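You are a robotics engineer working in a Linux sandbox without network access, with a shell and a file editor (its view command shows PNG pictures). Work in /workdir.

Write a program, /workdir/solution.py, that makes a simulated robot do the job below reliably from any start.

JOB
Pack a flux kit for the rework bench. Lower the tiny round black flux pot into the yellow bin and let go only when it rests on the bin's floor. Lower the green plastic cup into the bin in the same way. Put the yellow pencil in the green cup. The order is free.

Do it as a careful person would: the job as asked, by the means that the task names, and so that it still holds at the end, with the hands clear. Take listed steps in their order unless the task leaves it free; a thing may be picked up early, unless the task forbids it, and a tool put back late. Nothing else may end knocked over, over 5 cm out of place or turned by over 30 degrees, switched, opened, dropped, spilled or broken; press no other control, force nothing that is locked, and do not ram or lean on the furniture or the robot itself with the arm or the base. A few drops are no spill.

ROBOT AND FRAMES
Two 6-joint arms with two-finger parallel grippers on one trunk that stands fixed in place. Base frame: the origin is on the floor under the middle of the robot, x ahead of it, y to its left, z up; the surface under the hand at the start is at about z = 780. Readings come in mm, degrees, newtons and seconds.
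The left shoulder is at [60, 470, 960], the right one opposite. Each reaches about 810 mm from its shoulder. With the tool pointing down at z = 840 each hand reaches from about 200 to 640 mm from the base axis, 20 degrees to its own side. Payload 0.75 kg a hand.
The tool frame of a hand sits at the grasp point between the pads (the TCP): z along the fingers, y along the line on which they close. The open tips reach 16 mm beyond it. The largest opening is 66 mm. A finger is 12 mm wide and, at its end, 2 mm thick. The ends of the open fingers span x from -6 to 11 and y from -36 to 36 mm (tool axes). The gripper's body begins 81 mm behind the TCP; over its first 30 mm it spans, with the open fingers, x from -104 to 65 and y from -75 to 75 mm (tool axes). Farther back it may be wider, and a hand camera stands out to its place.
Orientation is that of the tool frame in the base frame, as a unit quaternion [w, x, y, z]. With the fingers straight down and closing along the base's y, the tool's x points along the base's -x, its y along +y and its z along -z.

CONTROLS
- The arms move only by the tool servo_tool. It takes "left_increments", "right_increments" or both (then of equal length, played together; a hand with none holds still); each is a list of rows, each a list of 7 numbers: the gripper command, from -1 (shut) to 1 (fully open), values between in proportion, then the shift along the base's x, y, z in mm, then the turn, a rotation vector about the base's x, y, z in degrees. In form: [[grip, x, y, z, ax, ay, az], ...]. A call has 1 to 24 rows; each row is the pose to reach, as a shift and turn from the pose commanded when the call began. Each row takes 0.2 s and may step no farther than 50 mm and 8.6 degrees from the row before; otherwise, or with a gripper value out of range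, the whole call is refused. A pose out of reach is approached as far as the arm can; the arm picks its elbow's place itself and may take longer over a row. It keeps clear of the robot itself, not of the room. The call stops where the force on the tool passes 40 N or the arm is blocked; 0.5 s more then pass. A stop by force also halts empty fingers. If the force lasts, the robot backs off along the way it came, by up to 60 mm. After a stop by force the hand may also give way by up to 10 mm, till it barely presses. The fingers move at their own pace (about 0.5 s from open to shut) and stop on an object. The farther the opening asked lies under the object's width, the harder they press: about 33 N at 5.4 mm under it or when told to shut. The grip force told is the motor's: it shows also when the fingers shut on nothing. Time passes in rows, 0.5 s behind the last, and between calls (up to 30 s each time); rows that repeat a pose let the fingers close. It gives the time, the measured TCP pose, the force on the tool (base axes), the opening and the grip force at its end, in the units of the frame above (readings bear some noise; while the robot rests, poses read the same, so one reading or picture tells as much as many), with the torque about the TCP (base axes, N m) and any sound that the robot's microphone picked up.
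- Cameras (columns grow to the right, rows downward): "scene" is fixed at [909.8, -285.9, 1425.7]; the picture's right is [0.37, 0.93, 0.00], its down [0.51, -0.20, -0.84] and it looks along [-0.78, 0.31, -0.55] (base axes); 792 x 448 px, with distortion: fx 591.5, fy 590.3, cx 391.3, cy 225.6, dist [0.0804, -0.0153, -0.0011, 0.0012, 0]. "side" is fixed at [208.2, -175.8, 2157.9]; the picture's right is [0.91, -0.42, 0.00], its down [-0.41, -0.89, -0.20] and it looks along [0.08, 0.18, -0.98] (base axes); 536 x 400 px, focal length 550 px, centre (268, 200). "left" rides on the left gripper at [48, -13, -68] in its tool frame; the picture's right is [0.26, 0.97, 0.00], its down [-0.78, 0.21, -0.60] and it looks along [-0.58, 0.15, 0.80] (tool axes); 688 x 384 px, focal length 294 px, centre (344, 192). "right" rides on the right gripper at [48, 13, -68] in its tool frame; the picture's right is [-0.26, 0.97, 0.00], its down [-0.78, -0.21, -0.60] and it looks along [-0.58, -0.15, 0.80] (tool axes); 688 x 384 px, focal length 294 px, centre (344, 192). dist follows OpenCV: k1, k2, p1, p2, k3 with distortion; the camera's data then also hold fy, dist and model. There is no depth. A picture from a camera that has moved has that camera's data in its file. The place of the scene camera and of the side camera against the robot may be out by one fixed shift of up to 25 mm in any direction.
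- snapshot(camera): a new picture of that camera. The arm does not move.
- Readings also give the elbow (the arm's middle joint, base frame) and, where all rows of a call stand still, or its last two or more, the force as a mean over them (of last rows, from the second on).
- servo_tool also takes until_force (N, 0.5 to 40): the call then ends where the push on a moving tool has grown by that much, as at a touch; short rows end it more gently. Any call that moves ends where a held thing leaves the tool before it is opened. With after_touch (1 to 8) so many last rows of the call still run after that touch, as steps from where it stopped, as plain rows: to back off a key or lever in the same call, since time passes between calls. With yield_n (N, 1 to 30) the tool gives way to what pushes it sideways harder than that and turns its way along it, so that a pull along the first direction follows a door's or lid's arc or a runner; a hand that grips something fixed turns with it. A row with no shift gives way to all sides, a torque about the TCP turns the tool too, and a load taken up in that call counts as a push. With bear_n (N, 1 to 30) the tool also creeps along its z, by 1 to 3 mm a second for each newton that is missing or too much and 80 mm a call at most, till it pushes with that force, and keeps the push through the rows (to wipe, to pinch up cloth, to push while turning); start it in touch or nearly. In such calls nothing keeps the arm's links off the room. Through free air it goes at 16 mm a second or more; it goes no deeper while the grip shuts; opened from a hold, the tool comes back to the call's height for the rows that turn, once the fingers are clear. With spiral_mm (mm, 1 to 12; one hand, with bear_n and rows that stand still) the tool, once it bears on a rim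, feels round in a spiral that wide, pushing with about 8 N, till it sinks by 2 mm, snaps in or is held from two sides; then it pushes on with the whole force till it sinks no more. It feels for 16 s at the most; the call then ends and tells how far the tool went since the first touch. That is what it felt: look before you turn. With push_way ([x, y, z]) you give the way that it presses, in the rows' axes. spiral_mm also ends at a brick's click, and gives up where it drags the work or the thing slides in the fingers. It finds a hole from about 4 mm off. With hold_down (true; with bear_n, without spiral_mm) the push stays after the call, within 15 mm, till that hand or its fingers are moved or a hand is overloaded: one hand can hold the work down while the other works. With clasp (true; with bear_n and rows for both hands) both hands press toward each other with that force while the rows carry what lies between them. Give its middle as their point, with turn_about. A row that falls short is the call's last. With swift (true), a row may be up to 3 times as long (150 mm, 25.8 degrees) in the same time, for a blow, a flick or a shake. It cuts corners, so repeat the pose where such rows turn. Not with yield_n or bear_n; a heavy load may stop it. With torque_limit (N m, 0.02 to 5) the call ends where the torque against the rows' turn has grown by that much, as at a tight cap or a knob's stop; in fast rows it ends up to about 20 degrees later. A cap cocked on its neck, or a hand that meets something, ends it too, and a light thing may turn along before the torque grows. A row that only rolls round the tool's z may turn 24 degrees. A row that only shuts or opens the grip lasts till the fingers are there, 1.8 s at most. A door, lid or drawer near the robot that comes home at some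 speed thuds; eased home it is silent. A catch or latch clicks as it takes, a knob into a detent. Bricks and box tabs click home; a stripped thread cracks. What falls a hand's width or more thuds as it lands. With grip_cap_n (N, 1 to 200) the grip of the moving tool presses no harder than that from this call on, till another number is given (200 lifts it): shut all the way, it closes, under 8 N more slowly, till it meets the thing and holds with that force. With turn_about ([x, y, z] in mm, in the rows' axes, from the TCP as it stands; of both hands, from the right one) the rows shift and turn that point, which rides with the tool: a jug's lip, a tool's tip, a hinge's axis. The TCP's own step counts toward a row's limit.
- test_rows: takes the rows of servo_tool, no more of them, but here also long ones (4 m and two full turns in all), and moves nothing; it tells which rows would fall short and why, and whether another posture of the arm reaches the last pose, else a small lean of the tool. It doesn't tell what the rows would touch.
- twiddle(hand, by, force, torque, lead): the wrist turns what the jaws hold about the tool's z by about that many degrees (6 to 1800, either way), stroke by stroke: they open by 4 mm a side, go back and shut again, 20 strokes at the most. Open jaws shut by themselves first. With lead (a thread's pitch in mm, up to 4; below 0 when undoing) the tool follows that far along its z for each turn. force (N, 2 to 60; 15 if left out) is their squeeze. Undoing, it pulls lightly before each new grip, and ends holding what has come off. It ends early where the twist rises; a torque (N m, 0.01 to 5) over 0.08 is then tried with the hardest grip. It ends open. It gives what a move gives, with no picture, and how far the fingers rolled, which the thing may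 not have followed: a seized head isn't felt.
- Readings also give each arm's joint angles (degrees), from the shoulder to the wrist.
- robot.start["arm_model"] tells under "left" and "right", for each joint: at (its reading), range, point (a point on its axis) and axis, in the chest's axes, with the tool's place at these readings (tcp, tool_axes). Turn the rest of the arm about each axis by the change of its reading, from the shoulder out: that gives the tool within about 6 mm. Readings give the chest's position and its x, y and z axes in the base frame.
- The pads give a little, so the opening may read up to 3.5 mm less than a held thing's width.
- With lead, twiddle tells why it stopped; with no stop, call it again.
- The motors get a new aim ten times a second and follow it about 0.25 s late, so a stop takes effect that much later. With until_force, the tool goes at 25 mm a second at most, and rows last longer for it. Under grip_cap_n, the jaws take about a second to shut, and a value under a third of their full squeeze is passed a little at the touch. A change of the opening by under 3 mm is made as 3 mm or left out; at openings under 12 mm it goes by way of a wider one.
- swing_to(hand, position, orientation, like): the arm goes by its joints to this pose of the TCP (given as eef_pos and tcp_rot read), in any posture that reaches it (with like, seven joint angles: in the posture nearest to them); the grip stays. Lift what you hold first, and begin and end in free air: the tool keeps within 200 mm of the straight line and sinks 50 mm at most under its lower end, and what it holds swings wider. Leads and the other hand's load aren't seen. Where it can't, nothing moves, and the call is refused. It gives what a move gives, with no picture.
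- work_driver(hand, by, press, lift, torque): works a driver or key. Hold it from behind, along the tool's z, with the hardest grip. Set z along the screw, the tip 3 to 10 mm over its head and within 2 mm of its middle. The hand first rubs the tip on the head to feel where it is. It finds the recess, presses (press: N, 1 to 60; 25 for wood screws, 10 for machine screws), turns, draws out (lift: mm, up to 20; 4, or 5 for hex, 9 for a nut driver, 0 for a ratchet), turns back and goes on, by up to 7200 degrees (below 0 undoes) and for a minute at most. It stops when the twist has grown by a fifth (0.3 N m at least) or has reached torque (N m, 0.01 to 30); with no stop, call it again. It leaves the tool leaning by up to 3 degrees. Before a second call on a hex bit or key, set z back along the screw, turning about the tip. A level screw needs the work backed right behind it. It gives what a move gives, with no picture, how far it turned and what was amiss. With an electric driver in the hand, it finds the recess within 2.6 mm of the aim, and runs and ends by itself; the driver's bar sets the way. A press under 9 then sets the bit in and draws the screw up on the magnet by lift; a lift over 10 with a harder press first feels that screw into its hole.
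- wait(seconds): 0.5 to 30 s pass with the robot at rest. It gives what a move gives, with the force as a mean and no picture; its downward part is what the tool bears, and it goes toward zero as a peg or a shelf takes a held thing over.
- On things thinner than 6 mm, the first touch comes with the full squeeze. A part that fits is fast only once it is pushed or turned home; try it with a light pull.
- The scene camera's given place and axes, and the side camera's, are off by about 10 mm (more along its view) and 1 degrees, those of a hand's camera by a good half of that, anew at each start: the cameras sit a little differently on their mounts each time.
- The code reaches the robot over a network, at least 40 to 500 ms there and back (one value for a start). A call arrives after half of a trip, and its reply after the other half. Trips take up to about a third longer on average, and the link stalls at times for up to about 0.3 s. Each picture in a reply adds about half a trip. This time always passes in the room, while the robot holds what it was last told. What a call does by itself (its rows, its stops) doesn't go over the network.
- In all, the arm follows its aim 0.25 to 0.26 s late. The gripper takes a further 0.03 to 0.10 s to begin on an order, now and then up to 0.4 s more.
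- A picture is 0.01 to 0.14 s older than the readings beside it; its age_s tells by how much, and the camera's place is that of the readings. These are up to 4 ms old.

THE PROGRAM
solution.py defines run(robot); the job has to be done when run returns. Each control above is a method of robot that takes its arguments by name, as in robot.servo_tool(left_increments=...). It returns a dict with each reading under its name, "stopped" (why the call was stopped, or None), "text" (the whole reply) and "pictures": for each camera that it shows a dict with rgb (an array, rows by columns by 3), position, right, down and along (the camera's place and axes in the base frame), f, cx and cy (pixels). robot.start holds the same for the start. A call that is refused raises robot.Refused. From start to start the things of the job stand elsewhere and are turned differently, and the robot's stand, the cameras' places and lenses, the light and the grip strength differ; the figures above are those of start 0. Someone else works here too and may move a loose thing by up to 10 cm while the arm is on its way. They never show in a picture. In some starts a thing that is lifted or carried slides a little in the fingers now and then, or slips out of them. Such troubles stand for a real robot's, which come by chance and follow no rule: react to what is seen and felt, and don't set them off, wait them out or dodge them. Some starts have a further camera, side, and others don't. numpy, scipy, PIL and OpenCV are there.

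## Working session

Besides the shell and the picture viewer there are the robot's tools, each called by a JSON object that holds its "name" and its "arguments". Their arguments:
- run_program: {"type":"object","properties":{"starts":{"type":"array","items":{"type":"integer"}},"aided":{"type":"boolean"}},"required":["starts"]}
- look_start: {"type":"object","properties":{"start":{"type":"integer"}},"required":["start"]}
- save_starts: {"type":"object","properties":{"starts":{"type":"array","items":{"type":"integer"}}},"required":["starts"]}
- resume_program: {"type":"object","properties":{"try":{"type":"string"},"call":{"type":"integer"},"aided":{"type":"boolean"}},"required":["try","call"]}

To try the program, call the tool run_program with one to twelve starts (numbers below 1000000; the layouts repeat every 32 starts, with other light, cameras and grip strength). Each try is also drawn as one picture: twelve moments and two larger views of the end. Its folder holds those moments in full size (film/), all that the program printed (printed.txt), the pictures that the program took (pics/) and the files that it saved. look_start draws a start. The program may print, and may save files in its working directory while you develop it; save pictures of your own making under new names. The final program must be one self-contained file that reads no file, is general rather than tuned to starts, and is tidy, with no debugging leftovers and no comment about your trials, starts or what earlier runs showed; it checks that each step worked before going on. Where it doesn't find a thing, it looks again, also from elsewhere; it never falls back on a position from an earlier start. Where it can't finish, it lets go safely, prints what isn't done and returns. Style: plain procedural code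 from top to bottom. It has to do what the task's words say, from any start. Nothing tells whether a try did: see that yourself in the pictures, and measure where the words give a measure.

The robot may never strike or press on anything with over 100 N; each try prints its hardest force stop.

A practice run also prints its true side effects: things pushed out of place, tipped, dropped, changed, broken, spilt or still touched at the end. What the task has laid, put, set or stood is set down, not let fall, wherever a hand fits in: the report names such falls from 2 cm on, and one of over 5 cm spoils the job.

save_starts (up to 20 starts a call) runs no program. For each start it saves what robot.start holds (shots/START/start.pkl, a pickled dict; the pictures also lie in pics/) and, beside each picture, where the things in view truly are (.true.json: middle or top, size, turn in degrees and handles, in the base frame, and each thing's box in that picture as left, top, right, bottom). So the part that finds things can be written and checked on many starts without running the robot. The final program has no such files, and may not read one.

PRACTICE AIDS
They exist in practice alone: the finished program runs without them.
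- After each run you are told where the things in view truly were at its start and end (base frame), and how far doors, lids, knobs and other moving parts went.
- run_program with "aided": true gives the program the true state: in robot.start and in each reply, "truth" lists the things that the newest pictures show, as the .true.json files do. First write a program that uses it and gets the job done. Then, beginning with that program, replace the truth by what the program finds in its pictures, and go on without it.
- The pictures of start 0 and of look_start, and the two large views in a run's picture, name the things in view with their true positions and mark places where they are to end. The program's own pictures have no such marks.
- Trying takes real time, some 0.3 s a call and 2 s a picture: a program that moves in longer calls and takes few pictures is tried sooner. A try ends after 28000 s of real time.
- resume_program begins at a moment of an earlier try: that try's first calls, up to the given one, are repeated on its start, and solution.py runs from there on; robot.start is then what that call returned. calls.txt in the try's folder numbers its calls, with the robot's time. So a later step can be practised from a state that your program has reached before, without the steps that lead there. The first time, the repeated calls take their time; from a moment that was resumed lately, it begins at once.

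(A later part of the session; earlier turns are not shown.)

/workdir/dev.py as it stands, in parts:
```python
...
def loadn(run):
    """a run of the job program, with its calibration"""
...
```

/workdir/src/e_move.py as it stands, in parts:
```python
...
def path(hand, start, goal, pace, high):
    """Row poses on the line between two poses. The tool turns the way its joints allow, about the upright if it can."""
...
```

```bash
cd /workdir && cat src/e_move.py src/f_job.py
```

```text
# ---------------------------------------------------------------- moving

HELD = {"pot": (14.0, 24.0), "pencil": (3.0, 9.5), "cup": (0.7, 12.0)}      # finger gaps that each thing leaves
SQUEEZE = {"pot": 200, "pencil": 12, "cup": 200}       # caps on the grip force; a hard grip would flip the pencil away


def play(hand, steps, **options):
    """One call with rows of shifts and turns. Returns whether it ran to its end."""
    rows = np.c_[np.full(len(steps), arms[hand]["grip"]), steps]
    try:
        state["reply"] = state["robot"].servo_tool(**{hand + "_increments": np.round(rows, 3).tolist()}, **options)
    except state["robot"].Refused:
        return False
    return not state["reply"]["stopped"]


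def servo(hand, rotations, positions):
    """Leads the tool through true poses. The rows count from where it is read to be, which makes up for its sag."""
    rotation, position = forward(hand, inverse(hand, rotations, positions)[0] - arms[hand]["offsets"])
    now_rotation, now_position = read_pose(hand)
    turns = Rotation.from_matrix(rotation @ now_rotation.T).as_rotvec(degrees=True)
    return play(hand, np.c_[position - now_position, turns])


def set_gap(hand, gap, **options):
    arms[hand]["grip"] = 2 * gap / MAX_GAP - 1
    play(hand, np.zeros((2, 6)), **options)


def has_lost(hand):
    """Whether the fingers are no longer held apart by the thing that the hand should hold."""
    name = arms[hand]["holds"]
    return name is not None and finger_gap(hand) < HELD[name][0]


def overhead(hand, rotations, positions):
    """Poses lifted so that the hand and its load pass over the things on the table."""
    points = np.vstack([*hand_points(hand, MAX_GAP), arms[hand]["load"]])
    return within_reach(hand, rotations, raised(rotations, positions, points))


def path(hand, start, goal, pace, high):
    """Row poses on the line between two poses. The tool turns the way its joints allow, about the upright if it can."""
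    share = np.linspace(0, 1, 161)[:, None]
    first, last = inverse(hand, *start)[0], inverse(hand, *goal)[0]
    by_joints = forward(hand, first + share * (last - first))[0]
    swing = np.degrees(np.unwrap(np.arctan2(by_joints[:, 1, 1], by_joints[:, 0, 1])))
    swing -= swing[0]
    rest = Rotation.from_matrix(start[0].T @ turn("z", -swing[-1]) @ goal[0]).as_rotvec()
    upright = turn("z", share[:, 0] * swing[-1]) @ start[0] @ Rotation.from_rotvec(share * rest).as_matrix()
    for rotations in (upright, by_joints):
        positions = (overhead if high else within_reach)(hand, rotations, start[1] + share * (goal[1] - start[1]))
        positions += np.maximum(1 - 10 * share, 0) * (start[1] - positions[0])
        room = inverse(hand, rotations, positions)[1]
        if room.min() > min(room[0], room[-1], 4) - 2:
            break
    turned = Rotation.from_matrix(rotations[1:] @ np.swapaxes(rotations[:-1], 1, 2)).magnitude()
    shifted = np.linalg.norm(np.diff(positions, axis=0), axis=1)
    rows = np.r_[0, np.cumsum(np.maximum(shifted / pace, np.degrees(turned) / (pace / 5.5)) + 1e-6)]
    picks = np.searchsorted(rows, np.linspace(0, rows[-1], int(np.ceil(rows[-1])) + 1)[1:] - 1e-9)
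    return rotations[picks], positions[picks]


def glide(hand, rotation, position, pace=30.0, high=False):
    """Moves to a pose by pace mm a row. Returns whether nothing stopped it."""
    for _ in range(8):
        rotations, positions = path(hand, tool_pose(hand), (rotation, position), pace, high)
        if len(positions) <= 24:
            return servo(hand, rotations, positions)
        if not servo(hand, rotations[:20], positions[:20]):
            break
    return False


def rise(hand):
    """Goes straight up till the hand and its load are clear of all things."""
    rotation, position = tool_pose(hand)
    above = overhead(hand, rotation, position)
    for _ in range(3):
        if tool_pose(hand)[1][2] < above[2] - 8:
            glide(hand, rotation, above + 12 * UP, 20.0)


def travel(hand, rotation, position):
    """Goes up, and then over to above a pose. Returns False where it is stopped twice or loses its load."""
    for pace in (25.0 if arms[hand]["holds"] else 30.0, 15.0):
        rise(hand)
        if has_lost(hand):
            break
        if glide(hand, rotation, overhead(hand, rotation, position), pace, True):
            return not has_lost(hand)
    return False


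def upward_force(hand):
    return state["reply"][hand + "_contact_force"][2]


def lower(hand, rotation, position, height):
    """Goes down to a height over a pose in ever shorter stages, each of which corrects the one before.
    Returns False where something is in the way."""
    for stage in [h for h in (150, 125, 100, 80, 60, 45, 30, 18, 10, 4) if h > height + 2] + [height] * 3:
        goal = position + stage * UP
        if tool_pose(hand)[1][2] - goal[2] > (1.5 if stage < 15 else 5):
            free = glide(hand, rotation, goal, float(np.clip(stage / 4, 5, 15)))
            if has_lost(hand):
                return False
            if not free or (tool_pose(hand)[1][2] - goal[2] > 3 and upward_force(hand) > 15):
                state["blocked"].append((hand, rotation, position))
                return False
    return True


def touch_down(hand, depth, ease=0.0):
    """Sinks in small steps till something bears the hand: it then stays behind and feels a push beyond the joints'
    friction. Takes back the steps that it stayed behind, and by ease more. Returns whether it came to rest so."""
    heights = [tool_pose(hand)[1][2]]
    while heights[0] - heights[-1] < depth and len(heights) < depth + 8:
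        if not play(hand, [[0, 0, -1.5, 0, 0, 0]]) or has_lost(hand):
            break
        heights.append(tool_pose(hand)[1][2])
        sunk = heights[-4:][0] - heights[-1]
        if len(heights) > 3 and upward_force(hand) - 1.5 * sunk > 8.7:
            play(hand, [[0, 0, 4.5 - sunk + ease, 0, 0, 0]])
            return True
    return False


def look(hand):
    """Takes a picture with a hand's camera once the arm has come to rest."""
    state["reply"] = state["robot"].wait(seconds=0.5)
    return make_view(hand, state["robot"].snapshot(camera=hand)["pictures"][hand])


def mirrored(hand, x, y, z, yaw, pitch, roll):
    """A pose given for the right hand, or its mirror image for the left."""
    side = 1 if hand == "right" else -1
    return facing(side * yaw, pitch, side * roll), np.array([x, side * y, z], float)


PARK = (280, -470, 1120, 80, -35, 0)      # out of the other arm's way, with the bin in sight
SURVEY = [(250, -380, 1050, 0, 22, 0), (420, -380, 1060, 25, 18, -15), (330, -330, 1000, 80, -8, 0),
          (470, -230, 1040, 115, 5, 10), (330, -60, 1030, 40, -18, 0), (280, -130, 1080, 0, 10, 0),
          (400, -130, 1030, -35, 12, 12), (300, -250, 1000, -55, -15, -5), (270, -270, 1010, 10, -22, 10)]


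def park(hand):
    rotation, position = mirrored(hand, *PARK)
    if arms[hand]["holds"]:
        rotations = turn("z", np.arange(0, 360, 30)) @ tool_pose(hand)[0]
        rotation = rotations[inverse(hand, rotations, position)[1].argmax()]
    if np.linalg.norm(tool_pose(hand)[1] - position) > 40:
        travel(hand, rotation, position)


def survey():
    """Each hand in turn pictures its half of the table from many sides, a little differently each time."""
    views, change = [], np.array([20, 0, 0, 15, 0, 0]) * (0, 1, -1)[state["surveys"] % 3]
    state["surveys"] += 1
    for hand in HANDS:
        park(other_hand(hand))
        for pose in SURVEY:
            travel(hand, *mirrored(hand, *(pose + change)))
            views.append(look(hand))
    return views


# ---------------------------------------------------------------- keeping track of the things

AREA = np.array([[210.0, -540.0], [640.0, 540.0]])


def note(name, place):
    world[name] = np.array(place, float)
    world[name][2] = BIN_FLOOR if name in ("pot", "cup") and in_bin(name) else TABLE


def find(name, views, low, high):
    """Looks for a thing in views, within a rectangle of the table, and notes its place. Returns whether it is there."""
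    low, high = np.maximum(low, AREA[0]), np.minimum(high, AREA[1])
    if name == "pencil":
        place = find_pencil(views, low, high)
    elif name == "pot":
        place = find_pot(views, low, high, BIN_FLOOR)
        place = find_pot(views, low, high, TABLE) if place is None else place
    else:
        place = find_vessel(name, views, low, high)
    if place is not None:
        note(name, place)
    return place is not None


def get_bearings():
    """Surveys the table, calibrates the arms on these views and finds the things. Returns whether the bin is there."""
    views = []
    for _ in range(2):
        views += survey()
        if calibrate(views) > 150 and find("bin", views, *AREA):
            for name in ("cup", "pot", "pencil"):
                find(name, views, *AREA)
            map_clutter(views)
            return True
    return False


def look_for(name, views, hands=HANDS):
    """Adds a view of a thing's last place, by the hand that gets the best one. Returns whether the views show it."""
    target = np.r_[np.clip(world[name][:2], *AREA), TABLE]
    plans = {hand: plan_look(hand, target, views) for hand in hands}
    hand = max(hands, key=lambda hand: plans[hand][0])
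    park(other_hand(hand))
    if np.isfinite(plans[hand][0]):
        travel(hand, *plans[hand][1:])
    views.append(look(hand))
    return find(name, views, target[:2] - 140, target[:2] + 140)


def locate(name, hands=HANDS):
    """Finds a thing anew near its last place, from up to three sides. Returns whether it is there."""
    views = []
    return name in world and any(look_for(name, views, hands) for _ in range(3))


def search(name):
    """Finds a thing near its last place, or else anywhere on the table. Returns whether it was found."""
    if locate(name):
        return True
    views = survey()
    for other in ("bin", "cup"):
        find(other, views, *AREA)
    return find(name, views, *AREA) and locate(name)


def check_bin(hand):
    """The idle hand looks from its rest whether the bin has been moved, and if so finds it and what is in it anew.
    Returns whether it stands where it stood."""
    idle = other_hand(hand)
    park(idle)
    views = [look(idle)]
    if not bin_has_moved(views[0]):
        return True
    hands, before = (idle,) if arms[hand]["holds"] else HANDS, world["bin"]
    inside = {name: local(world[name][:3], before) for name in ("pot", "cup")
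              if in_bin(name) and name != arms[hand]["holds"]}
    for _ in range(3):
        look_for("bin", views, hands)
    if np.linalg.norm(world["bin"][:2] - before[:2]) < 12:
        state["alarm"] += 0.05      # it was a false alarm, which must not hold the job up again and again
    for name, spot in inside.items():
        world[name][:3] = placed(spot, world["bin"])
        locate(name, hands)
    park(idle)
    return False


def has_shifted(hand):
    """Looks how a held cup hangs in the fingers now. Returns whether that has changed by much."""
    if arms[hand]["holds"] != "cup":
        return False
    before = arms[hand]["load"]
    arms[hand]["load"] = fit_held_cup(look(hand), look(other_hand(hand)), before)
    return np.linalg.norm(arms[hand]["load"] - before, axis=1).max() > 14


# ---------------------------------------------------------------- taking and setting down

def approach(hand, name, plan, heights):
    """Goes down towards a thing and looks at it from two heights. Returns the planned pose, corrected by what
    was seen, or None where the thing isn't there any more or the way is blocked."""
    score, rotation, position = plan
    park(other_hand(hand))
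    if np.isinf(score) or not travel(hand, rotation, position):
        return None
    for height, most in zip(heights, (12, 5)):
        if not (check_bin(hand) and lower(hand, rotation, position, height)):
            return None
        place = fit_edges(name, world[name], look(hand))
        if place is None:
            return None
        shift = place[:3] - world[name][:3]
        if name == "pencil":
            shift -= heading(place[3]) * (shift @ heading(place[3]))
        if np.linalg.norm(shift) > most:
            return None
        world[name][:3] += shift
        position = position + shift
    return rotation, position


def take(hand, name, plan):
    """Grips a thing and lifts it. Returns whether the hand holds it."""
    set_gap(hand, OPEN[name])
    pose = approach(hand, name, plan, (50, 28))
    if pose is None or not lower(hand, *pose, 6 if name == "pencil" else 0):
        return False
    set_gap(hand, HELD[name][1] + 4)
    if name == "pencil" and not touch_down(hand, 12, ease=4):
        return False
    set_gap(hand, 0, grip_cap_n=SQUEEZE[name])
    state["put"].discard(name)
    if not HELD[name][0] < finger_gap(hand) < HELD[name][1]:
        set_gap(hand, OPEN[name])
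        return False
    rotation, position = tool_pose(hand)
    arms[hand].update(holds=name, load=(placed(SHAPES[name][0], world[name]) - position) @ rotation)
    rise(hand)
    has_shifted(hand)
    return not has_lost(hand)


def load_points(hand):
    rotation, position = tool_pose(hand)
    return position + arms[hand]["load"] @ rotation.T


def let_go(hand):
    """Opens the fingers, notes where that leaves the thing, and draws the hand up and clear."""
    name = arms[hand]["holds"]
    if name:
        note(name, np.r_[load_points(hand).mean(0), world[name][3]])
        set_gap(hand, LOOSE[name])
    arms[hand].update(holds=None, load=NOTHING)
    rise(hand)
    set_gap(hand, MAX_GAP)


def set_down(hand, planner):
    """Carries what the hand holds to where the planner wants it as things stand, and lowers it.
    Lets go only once it is felt to rest there, as low as it should. Returns whether it did."""
    margin = 18 if arms[hand]["holds"] == "cup" else 9
    for _ in range(5):
        score, *pose = planner()
        if np.isinf(score) or not travel(hand, *pose):
            break
        if has_shifted(hand) or not check_bin(hand):
            continue
        if not all(lower(hand, *pose, height) and check_bin(hand) for height in (60, margin)):
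            continue
        if touch_down(hand, margin + 12) and load_points(hand)[:, 2].min() < BIN_FLOOR + 11:
            let_go(hand)
            return True
        state["blocked"].append((hand, *pose))
    return False


def give_up(hand, planner):
    """Frees the hand after a failed step. What it still holds goes back to the table, or else straight down."""
    if arms[hand]["holds"] and not has_lost(hand) and not set_down(hand, planner):
        touch_down(hand, tool_pose(hand)[1][2] - TABLE)
    let_go(hand)


# ---------------------------------------------------------------- the steps of the job

def best_grip(grips, plan_pick, plan_set):
    """Of grips (hand, lean, how the thing is held), the one that best suits both taking and setting down."""
    scores = []
    for hand, pitch, hold in grips:
        score = plan_pick(hand, hold)[0]
        scores.append(min(score, plan_set(hand, hold)[0]) + 0.1 * pitch if np.isfinite(score) else score)
    return max(scores), *grips[np.argmax(scores)][::2]


def pack_pot():
    grips = [(hand, pitch, pitch) for hand in HANDS for pitch in (-15, -22, -30)]
    score, hand, pitch = best_grip(grips, plan_pot_pick, plan_pot_set)
    if np.isinf(score):
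        return
    pick = plan_pot_pick(hand, pitch)
    if take(hand, "pot", pick) and set_down(hand, lambda: plan_pot_set(hand, pitch)):
        state["put"].add("pot")
    else:
        give_up(hand, lambda: pick)


def move_pencil():
    """Lays the pencil where there is room for the leaning grip."""
    plans = {hand: plan_pencil_move(hand) for hand in HANDS}
    hand = max(HANDS, key=lambda hand: plans[hand][0])
    score, pick, lay = plans[hand]
    if np.isfinite(score) and not (take(hand, "pencil", pick) and set_down(hand, lambda: lay)):
        give_up(hand, lambda: pick)


def put_in_cup(hand):
    """Stands the held pencil in the cup and lets go. Returns whether it got there."""
    ends = np.array([arms[hand]["load"][:6].mean(0), arms[hand]["load"][-6:].mean(0)]) * [1, 0, 1]
    ends = ends[np.argsort(np.linalg.norm(ends, axis=1))]
    for _ in range(4):
        pose = approach(hand, "cup", plan_pencil_set(hand, ends), (108, 45))
        if pose is not None and lower(hand, *pose, 0):
            let_go(hand)
            return True
        if has_lost(hand) or not locate("cup", (hand,)):
            break
    return False


def pack_pencil():
    plans = {hand: plan_pencil_pick(hand) for hand in HANDS}
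    hand = max(HANDS, key=lambda hand: plans[hand][0] + min(plan_look(hand, world["cup"][:3], [])[0] - 22, 0))
    if plans[hand][0] < 18:
        move_pencil()
        return
    if take(hand, "pencil", plans[hand]):
        state["put"].add("pencil")      # even if it slips out on the way, it may end up in the cup
        if put_in_cup(hand):
            return
    give_up(hand, lambda: plans[hand])


def pack_cup():
    """Sets the cup into the bin, or first nearer to the other hand where no hand reaches both."""
    grips = [(hand, pitch, rim_pinch(pitch, side))
             for hand in HANDS for pitch in (0, -15, -30, -40) for side in (1, -1)]
    for plan_set in (plan_cup_set, plan_cup_move):
        score, hand, load = best_grip(grips, plan_cup_pick, plan_set)
        if score > 10:
            break
    if np.isinf(score):
        return
    held = take(hand, "cup", plan_cup_pick(hand, load))
    if not (held and set_down(hand, lambda: plan_set(hand, arms[hand]["load"]))):
        give_up(hand, lambda: plan_cup_move(hand, arms[hand]["load"]))
    elif plan_set is plan_cup_set:
        state["put"].add("cup")


def is_packed(name):
    """Whether a thing was put in its place and is seen to be there; the cup has to stand upright."""
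    views = []
    while name in state["put"] and len(views) < 3:
        if name == "pencil":
            if look_for("cup", views) and pencil_in_cup(views[-1]):
                return True
        elif look_for(name, views):
            if not in_bin(name):
                break
            if name == "pot" or fit_edges(name, world[name], views[-1]) is not None:
                return True
    return False


def pack(name, step):
    """Tries a step of the job, each time after finding its things anew. Returns whether it is seen to be done."""
    for _ in range(8):
        if is_packed(name):
            return True
        found = all(search(thing) for thing in (("cup", "pencil") if name == "pencil" else (name,)))
        if not found or (name in state["put"] and in_bin(name)):
            break
        step()
    return is_packed(name)


def run(robot):
    state.update(robot=robot, reply=robot.start, surveys=0, alarm=1.05, blocked=[], put=set())
    arms.update({hand: read_arm(robot.start, hand) for hand in HANDS})
    pot = pencil = cup = False
    if get_bearings():
        for _ in range(2):      # the second round checks the cup's load and makes up for what is still open
            pot = pot or pack("pot", pack_pot)
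            pencil = pack("pencil", pack_pencil)
            cup = pack("cup", pack_cup)
    for hand in HANDS:
        park(hand)
    undone = [words for done, words in ((pot, "the flux pot is not seen lowered into the bin"),
                                        (pencil, "the pencil is not seen in the cup"),
                                        (cup, "the cup is not seen lowered into the bin")) if not done]
    print("Not done: " + "; ".join(undone) if undone else "The flux kit is packed.")
```

```bash
cd /workdir && sed -n 283,316p src/c_see.py; cat t43.py; cat dev.py; cat devtail.py
```

```text
    """The place of the pencil, a light yellow stripe of its size; the yaw leads from its blunt end to its point."""
    grid = table_grid(low, high, TABLE + PENCIL_RADIUS, 1.0)
    yellow = standing_out("yellow", 50, group, grid, TABLE)[0]
    light, around, _ = standing_out("light", 50, group, grid, TABLE)
    bright = light + np.maximum(around - PALE, 0)
    best, place = 0.3, None
    for middle, way, length, width, mask in blobs(blur(yellow, 0.8), 0.33, grid):
        ring = (cv2.dilate(mask.astype(np.uint8), np.ones((21, 21), np.uint8)) > 0) & (blur(mask, 2) < 0.02)
        if abs(length - PENCIL_LENGTH) < 12 and 4 < width < 13 and bright[mask].mean() > 0.15:
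            score = yellow[mask].mean() - abs(yellow[ring]).mean()
            along = (grid[mask][:, :2] - middle) @ way
            ends = [yellow[mask][sign * along > length / 2 - 8].sum() for sign in (1, -1)]
            way = way if ends[0] < ends[1] else -way
            if score > best:
                best, place = score, np.r_[middle, TABLE, np.degrees(np.arctan2(way[1], way[0]))]
    return place


def map_clutter(group):
    """Distances over the table from whatever else lies on it; the wider such a thing, the higher it is taken to be."""
    grid = table_grid(*MAP, TABLE, 4.0)
    flats = [laid_flat(view, np.dstack([tints(view)["warm"], tints(view)["light"]]), unhidden(view, TABLE), grid)
             for view in group]
    colours, weights = (np.array(part) for part in zip(*flats))
    warm, light = np.median(colours[(weights > 0.1) & (abs(grid[..., 0] - 400) < 100)], axis=0)
    wood = (colours[..., 0] > 0.6 * warm) & (colours[..., 1] < light + 0.4)
    other = (weights * wood).sum(0) < 0.22 * weights.sum(0)
    for name, reach in (("pot", (22, 22)), ("pencil", (55, 14))):
        if name in world:
            other &= (abs(local(grid, world[name])[..., :2]) > reach).any(-1)
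    other = cv2.morphologyEx(other.astype(np.uint8), cv2.MORPH_CLOSE, np.ones((3, 3), np.uint8))
    other = cv2.medianBlur(other, 3)
    state["clutter"] = []
    for height, core in ((22, 1), (62, 9)):
# trace of the held cup: true tilt and believed tilt
from dev import *
L,E=loadn(sys.argv[1]);lo,hi=map(int,sys.argv[2:4]);N=E['notes']
hand=sys.argv[4] if len(sys.argv)>4 else 'left'
def where(k): return '/'.join(n['f'] for n in N if n['c0']<=k<n.get('c1',1e9) and n['f'] not in('glide','pack','pack_cup'))
for k in range(lo,hi):
    name,kw,d=L[k]
    if name=='snapshot':
        for n in N:
            if n['f']=='has_shifted' and n['c1']==k+1:
                R,p=n['pose'];P=p+n['load']@R.T;ax=unit(P[24:].mean(0)-P[:24].mean(0))
                print('   believed axis',ax.round(2),'tilt',np.degrees(np.arccos(ax[2])).round(),'mid',((P[24:].mean(0)+P[:24].mean(0))/2).round(),n['r'])
        continue
    state['reply']=d;T=d.get('truth') or [];T=T['things'] if isinstance(T,dict) else T
    c=[t for t in T if t['name']=='plastic cup']
    R,p=tool_pose(hand)
    print(k,where(k),p.round(1),ang(R),d[hand+'_contact_force'][2],d[hand+'_finger_gap'],(c[0]['centre'],c[0]['tilt'],c[0]['foot_top_z']) if c else '')
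import glob,pickle,time,sys,json
for _f in sorted(glob.glob('/workdir/src/*.py')): exec(compile(open(_f).read(),_f,'exec'))
views=[]
np.set_printoptions(precision=2,suppress=True,linewidth=200)
def load_old(run):
    L=pickle.load(open(run+'/log.pkl','rb'));st=L[0][1];views.clear();world.clear()
    for h in HANDS: arms[h]=read_arm(st,h)
    for tag,d in L:
        if tag=='snap':
            for h in HANDS:
                if h in d['pictures']:
                    state['reply']=d['reading'];views.append(make_view(h,d['pictures'][h]))
    return L
def tile(ims,cols,out='v/a.png',scale=1):
    ims=[cv2.resize(i,None,fx=scale,fy=scale,interpolation=cv2.INTER_AREA if scale<1 else cv2.INTER_CUBIC) if scale!=1 else i for i in ims]
    ims=[np.dstack([i]*3) if i.ndim==2 else i for i in ims]
    h=max(i.shape[0] for i in ims);w=max(i.shape[1] for i in ims);rows=(len(ims)+cols-1)//cols
    M=np.zeros((rows*h,cols*w,3),np.uint8)
    for k,i in enumerate(ims): M[k//cols*h:k//cols*h+i.shape[0],k%cols*w:k%cols*w+i.shape[1]]=i
    cv2.imwrite(out,M[...,::-1])
def load(run):
    L=pickle.load(open(run+'/log.pkl','rb'));st=L[0][2];views.clear();world.clear()
    for h in HANDS: arms[h]=read_arm(st,h)
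    state['reply']=st
    for k,(name,kw,d) in enumerate(L):
        if isinstance(d,str): continue
        if name=='snapshot':
            if kw['camera'] in HANDS: views.append(make_view(kw['camera'],d['pictures'][kw['camera']])); views[-1]['call']=k
        elif 'left_eef_pos' in d: state['reply']=d
    return L
def truth(s):
    T={}
    for f in glob.glob(f'/workdir/shots/{int(s)%32}/pics/*.true.json'):
        for t in json.load(open(f))['things']: T.setdefault(t['name'],t)
    return T
def loadc(s):
    cal={}
    for f in ('calA.pkl','calB.pkl'): cal.update(pickle.load(open('/workdir/'+f,'rb')))
    L=load(f'/workdir/runs/006_start{s}')
    for h in HANDS: arms[h]['offsets'],arms[h]['mount']=cal[(s,h)]
    for v in views: place_view(v)
    return L
STARTS=(0,1,2,5,6,9,12,14,16,18)
def loadn(run):
    """a run of the job program, with its calibration"""
    run=run if '/' in run else '/workdir/runs/'+run
    L=load(run);E=pickle.load(open(run+'/end.pkl','rb'))
    for h in HANDS: arms[h].update(offsets=E['arms'][h]['offsets'],mount=E['arms'][h]['mount'])
    for v in views:
        place_view(v)
        v['truth']={t['name']:t for t in (L[v['call']][2].get('truth') or [])} if not isinstance(L[v['call']][2].get('truth'),dict) else {t['name']:t for t in L[v['call']][2]['truth']['things']}
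    state['clutter']=E['clutter'];state['blocked']=[]
    return L,E
def ang(R):
    return np.round(Rotation.from_matrix(R@np.diag([-1.,1,-1])).as_euler('ZYX',degrees=True)).astype(int).tolist()


# ---- development logging
import pickle as _pickle, time as _time, copy as _copy
_notes=[];_seen=[]
class _Spy:
    def __init__(s, robot):
        s.r=robot; s.start=robot.start; s.Refused=robot.Refused; s.log=[('start',{},robot.start)]
    def __getattr__(s,name):
        def call(**kw):
            try: out=getattr(s.r,name)(**kw)
            except s.r.Refused as e:
                s.log.append((name,kw,'REFUSED '+str(e))); raise
            s.log.append((name,kw,out)); return out
        return call
def _small(x):
    if isinstance(x,dict) and 'rgb' in x: return 'view%d'%x.setdefault('n',len(_seen)-1) if 'n' in x or not _seen.append(0) else ''
    if isinstance(x,(list,tuple)): return [_small(y) for y in x]
    if callable(x): return 'fn'
    return _copy.deepcopy(x)
_depth=[0]
def _wrap(name):
    f=globals()[name]
    def g(*a,**k):
        n={'f':name,'a':_small(a),'k':_small(list(k.items())),'c0':len(state['spy'].log),'d':_depth[0]};_notes.append(n);t=_time.process_time()
        _depth[0]+=1
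        try: r=f(*a,**k)
        finally: _depth[0]-=1
        n.update(r=_small(r),c1=len(state['spy'].log),cpu=_time.process_time()-t,world=_copy.deepcopy(world),debug=state.pop('debug',None))
        if a and isinstance(a[0],str) and a[0] in HANDS and not name.startswith('plan_'):
            n.update(pose=tool_pose(a[0]),gap=finger_gap(a[0]),force=state['reply'][a[0]+'_contact_force'],load=arms[a[0]]['load'],stopped=state['reply'].get('stopped'))
        return r
    globals()[name]=g
import inspect as _inspect
_names=list(globals())
for _n in ['calibrate','glide','rise','travel','lower','touch_down','set_gap','look','survey','fit_edges','fit_held_cup','bin_has_moved','pencil_in_cup']+[n for n in _names if n.startswith('plan_') and n!='plan_look']+[n for n in _names[_names.index('survey')+1:] if not n.startswith('_') and n not in('run','note','load_points','best_grip') and _inspect.isfunction(globals()[n])]: _wrap(_n)
_run=run
def run(robot):
    spy=_Spy(robot); state['spy']=spy
    try: _run(spy)
    finally:
        _pickle.dump(spy.log,open('log.pkl','wb'))
        _pickle.dump({'arms':arms,'world':world,'notes':_notes,'clutter':state.get('clutter')},open('end.pkl','wb'))
```

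```bash
cd /workdir && python t43.py 021_start64 270 400 2>&1 | cut -c1-180 | head -140; ls runs/021_start64 | head; cat runs/021_start64/printed.txt | tail -20
```

```text
270 take/approach/travel [368.6 208.7 966.4] [-34, 4, 1] 1.8 35.9 ([385.0, 213.0, 833.0], 0, [780.0, 885.0])
271 take/approach/travel [346.7 215.2 971.1] [-152, -17, 5] -3.2 35.9 ([385.0, 213.0, 833.0], 0, [780.0, 885.0])
272 take/approach/check_bin/look [346.8 215.2 971.6] [-152, -17, 5] -3.0 35.9 ([385.0, 213.0, 833.0], 0, [780.0, 885.0])
274 take/approach/lower [351.1 214.7 962.6] [-152, -15, 5] 4.6 35.9 ([385.0, 213.0, 833.0], 0, [780.0, 885.0])
275 take/approach/lower [349.2 215.3 942.3] [-151, -15, 6] 6.7 35.9 ([385.0, 213.0, 833.0], 0, [780.0, 885.0])
276 take/approach/lower [349.  214.6 930.2] [-151, -15, 5] 5.6 35.9 ([385.0, 213.0, 833.0], 0, [780.0, 885.0])
277 take/approach/look [348.7 215.  929.6] [-151, -15, 5] 4.3 35.9 ([385.0, 213.0, 833.0], 0, [780.0, 885.0])
279 take/approach/check_bin/look [348.6 215.  929.3] [-151, -15, 5] 5.0 35.9 ([385.0, 213.0, 833.0], 0, [780.0, 885.0])
281 take/approach/lower [349.7 214.2 909.7] [-151, -15, 5] 5.8 35.9 ([385.0, 213.0, 833.0], 0, [780.0, 885.0])
282 take/approach/look [349.5 214.2 909.3] [-151, -15, 5] 5.2 35.9 ([385.0, 213.0, 833.0], 0, [780.0, 885.0])
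284 take/lower [349.4 214.2 898.9] [-151, -15, 5] 6.3 35.9 ([385.0, 213.0, 833.0], 0, [780.0, 885.0])
285 take/lower [349.6 216.5 890.3] [-152, -15, 5] 5.9 35.9 ([385.0, 213.0, 833.0], 0, [780.0, 885.0])
286 take/lower [350.1 216.6 884.6] [-151, -15, 5] 5.9 35.9 ([385.0, 213.0, 833.0], 0, [780.0, 885.0])
287 take/lower [350.3 215.7 880.6] [-151, -15, 5] 5.8 35.9 ([385.0, 213.0, 833.0], 0, [780.0, 885.0])
288 take/set_gap [349.3 215.6 879.1] [-151, -15, 6] 4.4 16.0 ([385.0, 213.0, 833.0], 0, [780.0, 885.0])
289 take/set_gap [349.1 215.7 878.8] [-151, -15, 5] 4.1 3.2 ([385.0, 213.0, 834.0], 2, [780.0, 888.0])
290 take/rise [ 351.5  214.2 1034.8] [-151, -16, 4] -7.2 3.2 ([386.0, 212.0, 989.0], 1, [936.0, 1042.0])
291 take/has_shifted/look [ 351.6  214.1 1036. ] [-151, -16, 4] -7.7 3.2 ([386.0, 212.0, 990.0], 1, [937.0, 1043.0])
293 take/has_shifted/look [ 351.3  214.1 1036.5] [-151, -16, 4] -8.0 3.2 ([386.0, 212.0, 991.0], 1, [937.0, 1044.0])
   believed axis [ 0.03 -0.02  1.  ] tilt 2.0 mid [369. 187. 989.] False
295 set_down/travel [ 336.9   70.8 1049. ] [-61, -13, 7] -8.1 3.2 ([392.0, 116.0, 1005.0], 4, [950.0, 1060.0])
296 set_down/travel [ 333.3   -3.4 1037.4] [-17, -15, 6] -1.9 3.2 ([373.0, 54.0, 993.0], 3, [938.0, 1048.0])
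297 set_down/has_shifted/look [ 333.4   -3.5 1037.3] [-17, -15, 6] -3.1 3.2 ([373.0, 54.0, 993.0], 3, [938.0, 1048.0])
299 set_down/has_shifted/look [ 333.4   -3.7 1037.2] [-17, -15, 6] -2.4 3.2 ([373.0, 53.0, 993.0], 3, [938.0, 1048.0])
   believed axis [-0.01 -0.08  1.  ] tilt 5.0 mid [341.  31. 993.] False
301 set_down/check_bin/look [ 333.3   -4.2 1036.5] [-17, -15, 6] -0.6 3.2 ([373.0, 53.0, 993.0], 3, [938.0, 1048.0])
303 set_down/lower [ 336.8  -15.4 1012.7] [-16, -15, 5] 6.5 3.2 ([377.0, 41.0, 968.0], 2, [914.0, 1023.0])
304 set_down/lower [339.1 -15.5 968. ] [-17, -14, 6] 4.8 3.2 ([379.0, 42.0, 924.0], 3, [869.0, 979.0])
305 set_down/lower [338.7 -14.2 953.6] [-16, -14, 6] 3.6 3.2 ([378.0, 43.0, 909.0], 3, [855.0, 964.0])
306 set_down/lower [339.4 -14.4 945.3] [-16, -15, 5] 4.1 3.2 ([379.0, 43.0, 901.0], 2, [847.0, 956.0])
307 set_down/check_bin/look [339.5 -14.7 945.4] [-16, -15, 5] 2.9 3.2 ([380.0, 43.0, 901.0], 2, [847.0, 956.0])
309 set_down/lower [337.5 -17.3 943.2] [-16, -16, 4] 10.1 3.4 ([379.0, 41.0, 900.0], 4, [844.0, 956.0])
310 set_down/lower [335.4 -20.7 938.1] [-17, -17, 3] 17.5 4.6 ([379.0, 40.0, 898.0], 9, [838.0, 958.0])
311 set_down/travel/rise [ 335.    -3.3 1014.5] [-17, -14, 6] -8.7 3.2 ([374.0, 54.0, 971.0], 4, [916.0, 1026.0])
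312 set_down/travel/rise [ 332.7  -10.9 1045.8] [-16, -16, 3] -8.0 3.2 ([374.0, 44.0, 1001.0], 2, [947.0, 1055.0])
313 set_down/travel [ 344.5   -2.8 1039.5] [-45, -15, 0] 8.1 3.2 ([397.0, 44.0, 993.0], 2, [939.0, 1047.0])
314 set_down/has_shifted/look [ 344.3   -2.6 1039.1] [-45, -15, 0] 7.6 3.2 ([397.0, 44.0, 992.0], 2, [938.0, 1047.0])
316 set_down/has_shifted/look [ 344.3   -2.5 1039.3] [-45, -15, 0] 5.8 3.2 ([397.0, 45.0, 993.0], 2, [938.0, 1047.0])
   believed axis [0.03 0.   1.  ] tilt 2.0 mid [365.  20. 992.] False
318 set_down/check_bin/look [ 344.2   -1.9 1040.1] [-45, -15, 0] 2.8 3.2 ([397.0, 45.0, 993.0], 3, [939.0, 1048.0])
320 set_down/lower [ 346.9   -1.3 1032.4] [-46, -16, 1] 6.5 3.2 ([400.0, 46.0, 986.0], 2, [932.0, 1040.0])
321 set_down/lower [ 344.4   -0.1 1008.7] [-45, -16, 2] 4.9 3.2 ([398.0, 47.0, 963.0], 2, [909.0, 1017.0])
322 set_down/lower [343.   -1.8 986.9] [-45, -16, 1] 3.8 3.2 ([397.0, 45.0, 941.0], 2, [886.0, 995.0])
323 set_down/lower [344.3  -1.5 971.7] [-46, -17, 1] 4.9 3.2 ([398.0, 45.0, 925.0], 3, [871.0, 980.0])
324 set_down/lower [345.2  -1.1 953.7] [-45, -17, 1] 6.0 3.2 ([399.0, 46.0, 907.0], 3, [852.0, 962.0])
325 set_down/lower [345.3  -1.5 948.6] [-45, -17, 1] 9.0 3.2 ([399.0, 46.0, 902.0], 2, [848.0, 957.0])
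326 set_down/lower [344.7  -3.1 947.4] [-45, -17, 1] 7.4 3.2 ([399.0, 45.0, 902.0], 1, [848.0, 956.0])
327 set_down/check_bin/look [344.6  -3.3 947.2] [-45, -17, 1] 7.8 3.4 ([399.0, 45.0, 902.0], 1, [849.0, 955.0])
329 set_down/lower [344.   -8.4 943.4] [-46, -18, 1] 21.9 4.0 ([399.0, 42.0, 901.0], 5, [845.0, 956.0])
330 set_down/travel/rise [ 346.4    0.6 1022.6] [-46, -14, 2] -7.3 3.2 ([399.0, 50.0, 977.0], 1, [924.0, 1030.0])
331 set_down/travel/rise [ 346.    -9.2 1046. ] [-46, -17, 1] -6.4 3.2 ([401.0, 38.0, 1000.0], 3, [945.0, 1055.0])
332 set_down/travel [ 345.5   25.3 1033.8] [-104, -16, -1] -7.9 3.2 ([406.0, 44.0, 987.0], 3, [932.0, 1041.0])
333 set_down/has_shifted/look [ 345.6   25.2 1034.2] [-104, -16, -1] -6.8 3.2 ([406.0, 43.0, 987.0], 3, [933.0, 1041.0])
335 set_down/has_shifted/look [ 345.8   25.1 1034.6] [-104, -16, -1] -6.1 3.2 ([406.0, 43.0, 988.0], 3, [933.0, 1042.0])
   believed axis [ 0.05 -0.05  1.  ] tilt 4.0 mid [374.  20. 987.] False
337 set_down/check_bin/look [ 346.1   25.2 1036. ] [-105, -16, 0] -4.1 3.2 ([406.0, 43.0, 989.0], 3, [935.0, 1043.0])
339 set_down/lower [ 347.2   27.1 1001.6] [-105, -15, 0] 4.1 3.2 ([408.0, 46.0, 955.0], 2, [901.0, 1009.0])
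340 set_down/lower [344.3  26.  983.7] [-106, -16, 2] 2.6 3.2 ([406.0, 44.0, 938.0], 1, [884.0, 991.0])
341 set_down/lower [344.5  26.6 966.8] [-106, -16, 2] 2.6 3.2 ([407.0, 45.0, 921.0], 1, [868.0, 975.0])
342 set_down/lower [345.4  26.8 954.1] [-106, -17, 3] 2.7 3.2 ([408.0, 44.0, 909.0], 2, [855.0, 963.0])
343 set_down/lower [345.2  27.1 947.4] [-105, -16, 2] 1.1 3.2 ([407.0, 45.0, 902.0], 1, [848.0, 955.0])
344 set_down/check_bin/look [345.3  27.  947.3] [-105, -16, 2] 1.7 3.2 ([407.0, 45.0, 902.0], 1, [848.0, 955.0])
346 set_down/lower [346.2  22.1 946.6] [-105, -17, 3] 17.6 3.2 ([409.0, 42.0, 901.0], 1, [848.0, 955.0])
347 set_down/travel/rise [ 346.1   23.9 1023.1] [-106, -15, 1] -8.3 3.2 ([408.0, 44.0, 977.0], 3, [923.0, 1031.0])
348 set_down/travel/rise [ 349.1   20.9 1042. ] [-105, -16, 2] -8.9 3.2 ([412.0, 41.0, 997.0], 1, [943.0, 1051.0])
349 set_down/travel [ 352.7    6.5 1053.9] [-2, -19, 6] -9.8 3.0 ([386.0, 66.0, 1011.0], 6, [954.0, 1068.0])
350 set_down/has_shifted/look [ 352.7    6.4 1053.7] [-2, -19, 6] -8.4 3.0 ([386.0, 66.0, 1011.0], 6, [954.0, 1068.0])
352 set_down/has_shifted/look [ 352.6    6.3 1053.8] [-2, -19, 6] -8.0 3.0 ([386.0, 66.0, 1011.0], 6, [954.0, 1068.0])
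   believed axis [-0.04 -0.05  1.  ] tilt 4.0 mid [ 354.   40. 1009.] False
354 set_down/check_bin/look [ 352.4    6.  1053.7] [-2, -19, 6] -5.0 3.0 ([386.0, 66.0, 1011.0], 6, [954.0, 1068.0])
356 set_down/lower [ 352.3    3.3 1022.1] [-1, -18, 5] 5.1 2.7 ([387.0, 63.0, 979.0], 6, [922.0, 1036.0])
357 set_down/lower [ 358.4   -4.1 1017.9] [-1, -19, 2] -6.6 2.7 ([394.0, 54.0, 973.0], 6, [917.0, 1029.0])
358 set_down/lower [364.1 -15.6 986. ] [0, -19, 2] 6.5 2.7 ([400.0, 43.0, 941.0], 6, [884.0, 997.0])
359 set_down/lower [365.4 -18.8 961.5] [-1, -18, 3] 2.3 2.7 ([401.0, 41.0, 917.0], 6, [861.0, 973.0])
360 set_down/lower [363.9 -24.  943.6] [-2, -19, 3] 14.0 2.9 ([401.0, 37.0, 901.0], 7, [843.0, 959.0])
361 set_down/check_bin/look [363.7 -23.8 943.2] [-2, -19, 3] 12.4 2.9 ([401.0, 37.0, 901.0], 8, [842.0, 959.0])
363 set_down/lower [364.2 -22.3 942.2] [-1, -20, 2] 20.0 3.2 ([401.0, 39.0, 900.0], 8, [842.0, 959.0])
364 set_down/travel/rise [ 353.5    9.6 1012.9] [-1, -17, 5] -7.7 2.7 ([386.0, 70.0, 970.0], 6, [913.0, 1028.0])
365 set_down/travel/rise [ 353.2    5.4 1052.3] [-1, -19, 2] -7.4 2.7 ([388.0, 63.0, 1008.0], 6, [952.0, 1063.0])
366 set_down/travel [ 312.9  -21.9 1043.6] [-15, -17, 2] 10.4 2.7 ([356.0, 32.0, 999.0], 4, [944.0, 1054.0])
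367 set_down/has_shifted/look [ 312.7  -21.9 1043.3] [-15, -17, 2] 8.6 2.7 ([356.0, 32.0, 999.0], 4, [944.0, 1054.0])
369 set_down/has_shifted/look [ 312.6  -21.9 1043.5] [-15, -17, 2] 7.6 2.7 ([356.0, 32.0, 999.0], 4, [944.0, 1054.0])
   believed axis [-0.01 -0.01  1.  ] tilt 1.0 mid [321.   8. 998.] False
371 set_down/check_bin/look [ 312.3  -22.  1044.7] [-15, -17, 2] 2.0 2.7 ([356.0, 31.0, 1000.0], 4, [945.0, 1055.0])
373 set_down/lower [ 313.6  -24.1 1046.4] [-16, -18, 2] 4.5 2.7 ([358.0, 29.0, 1001.0], 4, [946.0, 1056.0])
374 set_down/lower [ 318.6  -37.3 1011.3] [-16, -18, 2] -8.5 2.7 ([364.0, 17.0, 967.0], 4, [911.0, 1022.0])
375 set_down/lower [318.9 -38.6 978.8] [-16, -17, 4] 5.6 2.7 ([364.0, 17.0, 935.0], 4, [879.0, 990.0])
376 set_down/lower [318.9 -38.1 953.5] [-16, -17, 4] 3.2 2.7 ([363.0, 17.0, 909.0], 4, [854.0, 965.0])
377 set_down/lower [318.8 -37.3 935.9] [-16, -17, 3] 1.6 2.7 ([363.0, 18.0, 892.0], 4, [836.0, 948.0])
378 set_down/check_bin/look [319.  -37.4 936.2] [-16, -17, 3] -1.9 2.7 ([364.0, 18.0, 892.0], 4, [836.0, 948.0])
380 set_down/lower [319.6 -38.8 931.6] [-16, -17, 3] 2.2 2.7 ([364.0, 16.0, 887.0], 4, [831.0, 943.0])
381 set_down/lower [319.  -37.1 914.6] [-16, -17, 2] 1.3 2.7 ([363.0, 17.0, 870.0], 4, [815.0, 925.0])
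382 set_down/lower [319.5 -38.8 911.1] [-15, -18, 2] 2.8 2.7 ([364.0, 15.0, 866.0], 4, [811.0, 921.0])
383 set_down/lower [320.3 -37.2 907.5] [-16, -18, 2] -1.7 2.7 ([365.0, 17.0, 863.0], 4, [807.0, 918.0])
384 set_down/lower [320.1 -37.6 902.6] [-16, -18, 3] 0.5 2.7 ([365.0, 17.0, 858.0], 4, [802.0, 913.0])
385 set_down/check_bin/look [319.9 -37.7 901.8] [-16, -17, 3] -0.9 2.7 ([365.0, 17.0, 857.0], 4, [802.0, 913.0])
387 set_down/touch_down [319.9 -37.6 900. ] [-16, -17, 3] 0.1 2.7 ([365.0, 17.0, 855.0], 4, [800.0, 911.0])
388 set_down/touch_down [320.  -38.2 899.9] [-16, -17, 3] 4.4 2.7 ([365.0, 17.0, 855.0], 4, [800.0, 911.0])
389 set_down/touch_down [320.1 -38.4 899.4] [-16, -17, 3] 4.6 2.7 ([365.0, 16.0, 855.0], 4, [799.0, 910.0])
390 set_down/touch_down [319.9 -38.6 898.8] [-16, -18, 3] 4.5 2.7 ([365.0, 16.0, 854.0], 4, [799.0, 910.0])
391 set_down/touch_down [320.  -39.1 897.1] [-16, -18, 3] 5.3 2.7 ([365.0, 16.0, 852.0], 4, [797.0, 908.0])
392 set_down/touch_down [319.6 -38.6 894.4] [-16, -17, 3] 5.4 2.7 ([365.0, 16.0, 850.0], 4, [794.0, 905.0])
393 set_down/touch_down [319.5 -38.8 893.3] [-16, -17, 3] 6.3 2.7 ([365.0, 16.0, 849.0], 4, [793.0, 904.0])
394 set_down/touch_down [319.2 -38.4 891.2] [-16, -17, 3] 4.4 2.7 ([364.0, 16.0, 847.0], 4, [791.0, 902.0])
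395 set_down/touch_down [319.2 -38.8 889.4] [-16, -17, 3] 4.8 2.7 ([364.0, 16.0, 845.0], 4, [789.0, 900.0])
396 set_down/touch_down [319.2 -39.  888.2] [-16, -17, 3] 4.4 2.7 ([364.0, 16.0, 844.0], 4, [788.0, 899.0])
397 set_down/touch_down [319.5 -39.2 886.9] [-16, -17, 3] 5.0 2.7 ([364.0, 16.0, 842.0], 4, [787.0, 898.0])
398 set_down/touch_down [319.4 -39.2 885.7] [-16, -17, 3] 5.6 2.7 ([364.0, 16.0, 841.0], 4, [786.0, 897.0])
399 set_down/touch_down [319.2 -39.1 884.6] [-16, -17, 3] 6.2 2.7 ([364.0, 15.0, 840.0], 4, [785.0, 895.0])
calls.txt
end.pkl
film
film.png
log.pkl
pics
printed.txt
solution.py
The flux kit is packed.
```

```bash
cd /workdir && cat > t48.py <<'EOF'
# believed vs true places per hand
from dev import *
import glob,os
for run in sorted(glob.glob('/workdir/runs/'+sys.argv[1])):
    if not os.path.exists(run+'/end.pkl'): continue
    L,E=loadn(run);N=E['notes']
    cal=[n for n in N if n['f']=='calibrate']
    gb=[n for n in N if n['f']=='get_bearings'][0]
    T={}
    for v in views:
        if v['call']<gb['c1']:
            for k,t in v['truth'].items(): T[k]=t
    s=''
    for name,key in (('bin','bin'),('cup','cup'),('pot','pot'),('pencil','pencil')):
        t=[t for k,t in T.items() if key in k]
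        if name in gb['world'] and t:
            t=min(t,key=lambda t:np.linalg.norm(np.array(t['centre'][:2])-gb['world'][name][:2]))
            s+=f" {name} {(gb['world'][name][:2]-t['centre'][:2]).round().astype(int)}"
    print(os.path.basename(run),[n['r'] for n in cal],'off',E['arms']['right']['offsets'][0].round(1),E['arms']['left']['offsets'][0].round(1),s)
EOF
python t48.py '02[01]_*'
```

```text
020_start40 [636] off -0.6 -0.6  bin [-4 -1] cup [-4 -1] pot [-3  0] pencil [-9  3]
020_start41 [600] off -1.2 -0.4  bin [-5 -1] cup [-2 -3] pot [-5 -1] pencil [-1  1]
020_start42 [831] off 0.0 -0.6  bin [ 5 -2] cup [ 7 -2] pot [ 4 -1] pencil [11 -1]
020_start43 [773] off -0.5 1.0  bin [-3  1] cup [-2  2] pot [-5  1] pencil [-5 -1]
020_start44 [490] off -0.3 0.4  bin [10  1] cup [11 -1] pot [12 -1] pencil [16  1]
020_start45 [932] off -0.1 -0.4  bin [6 5] cup [2 3] pot [9 2] pencil [5 5]
020_start46 [816] off -1.2 -0.9  bin [2 3] cup [1 2] pot [5 5] pencil [ 0 -1]
020_start47 [789] off -0.3 1.4  bin [ 2 -5] cup [ 5 -3] pot [ 2 -6] pencil [ 1 -5]
020_start48 [869] off -0.1 0.4  bin [7 5] cup [4 4] pot [6 1] pencil [6 1]
020_start49 [828] off -1.4 -0.7  bin [-2  0] cup [ 1 -3] pot [-1 -2] pencil [ 5 -3]
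020_start50 [794] off -1.3 0.0  bin [ 0 -2] cup [ 1 -2] pot [ 1 -2] pencil [4 3]
020_start51 [1069] off 0.3 -0.5  bin [-1 -3] cup [ 0 -2] pot [ 3 -4] pencil [ 8 -1]
021_start64 [702] off 1.7 3.9  bin [-24  17] cup [-20 -26] pot [-10  18] pencil [-10 -11]
021_start65 [981] off -0.2 0.1  bin [ 1 -3] cup [ 1 -3] pot [ 2 -4] pencil [5 0]
021_start66 [739] off -0.4 -0.8  bin [6 0] cup [5 2] pot [4 2] pencil [4 4]
021_start67 [872] off 0.8 -1.9  bin [4 4] cup [1 3] pot [8 3] pencil [-4 -2]
021_start68 [571] off 0.6 1.8  bin [ 0 -6] cup [ 1 -2] pot [-2 -5] pencil [1 2]
021_start69 [803] off -0.1 0.8  bin [-9 -7] cup [-5 -6] pot [-10  -9] pencil [ 1 -5]
021_start70 [1036] off 0.7 0.4  bin [2 4] cup [-2  3] pot [4 1] pencil [-1 -1]
021_start71 [895] off -0.2 -1.3  bin [3 2] cup [0 0] pot [8 3] pencil [2 5]
021_start72 [921] off -0.5 -0.7  bin [-3 -1] cup [-3 -1] pot [-2  0] pencil [-6  1]
021_start73 [587] off -1.3 -0.6  bin [-4 -1] cup [-2 -3] pot [-3 -1] pencil [0 1]
021_start74 [940] off 0.2 -0.5  bin [ 5 -3] cup [ 7 -2] pot [ 4 -3] pencil [11 -1]
021_start82 [900] off -1.3 -0.2  bin [1 0] cup [ 1 -1] pot [3 0] pencil [6 6]
```

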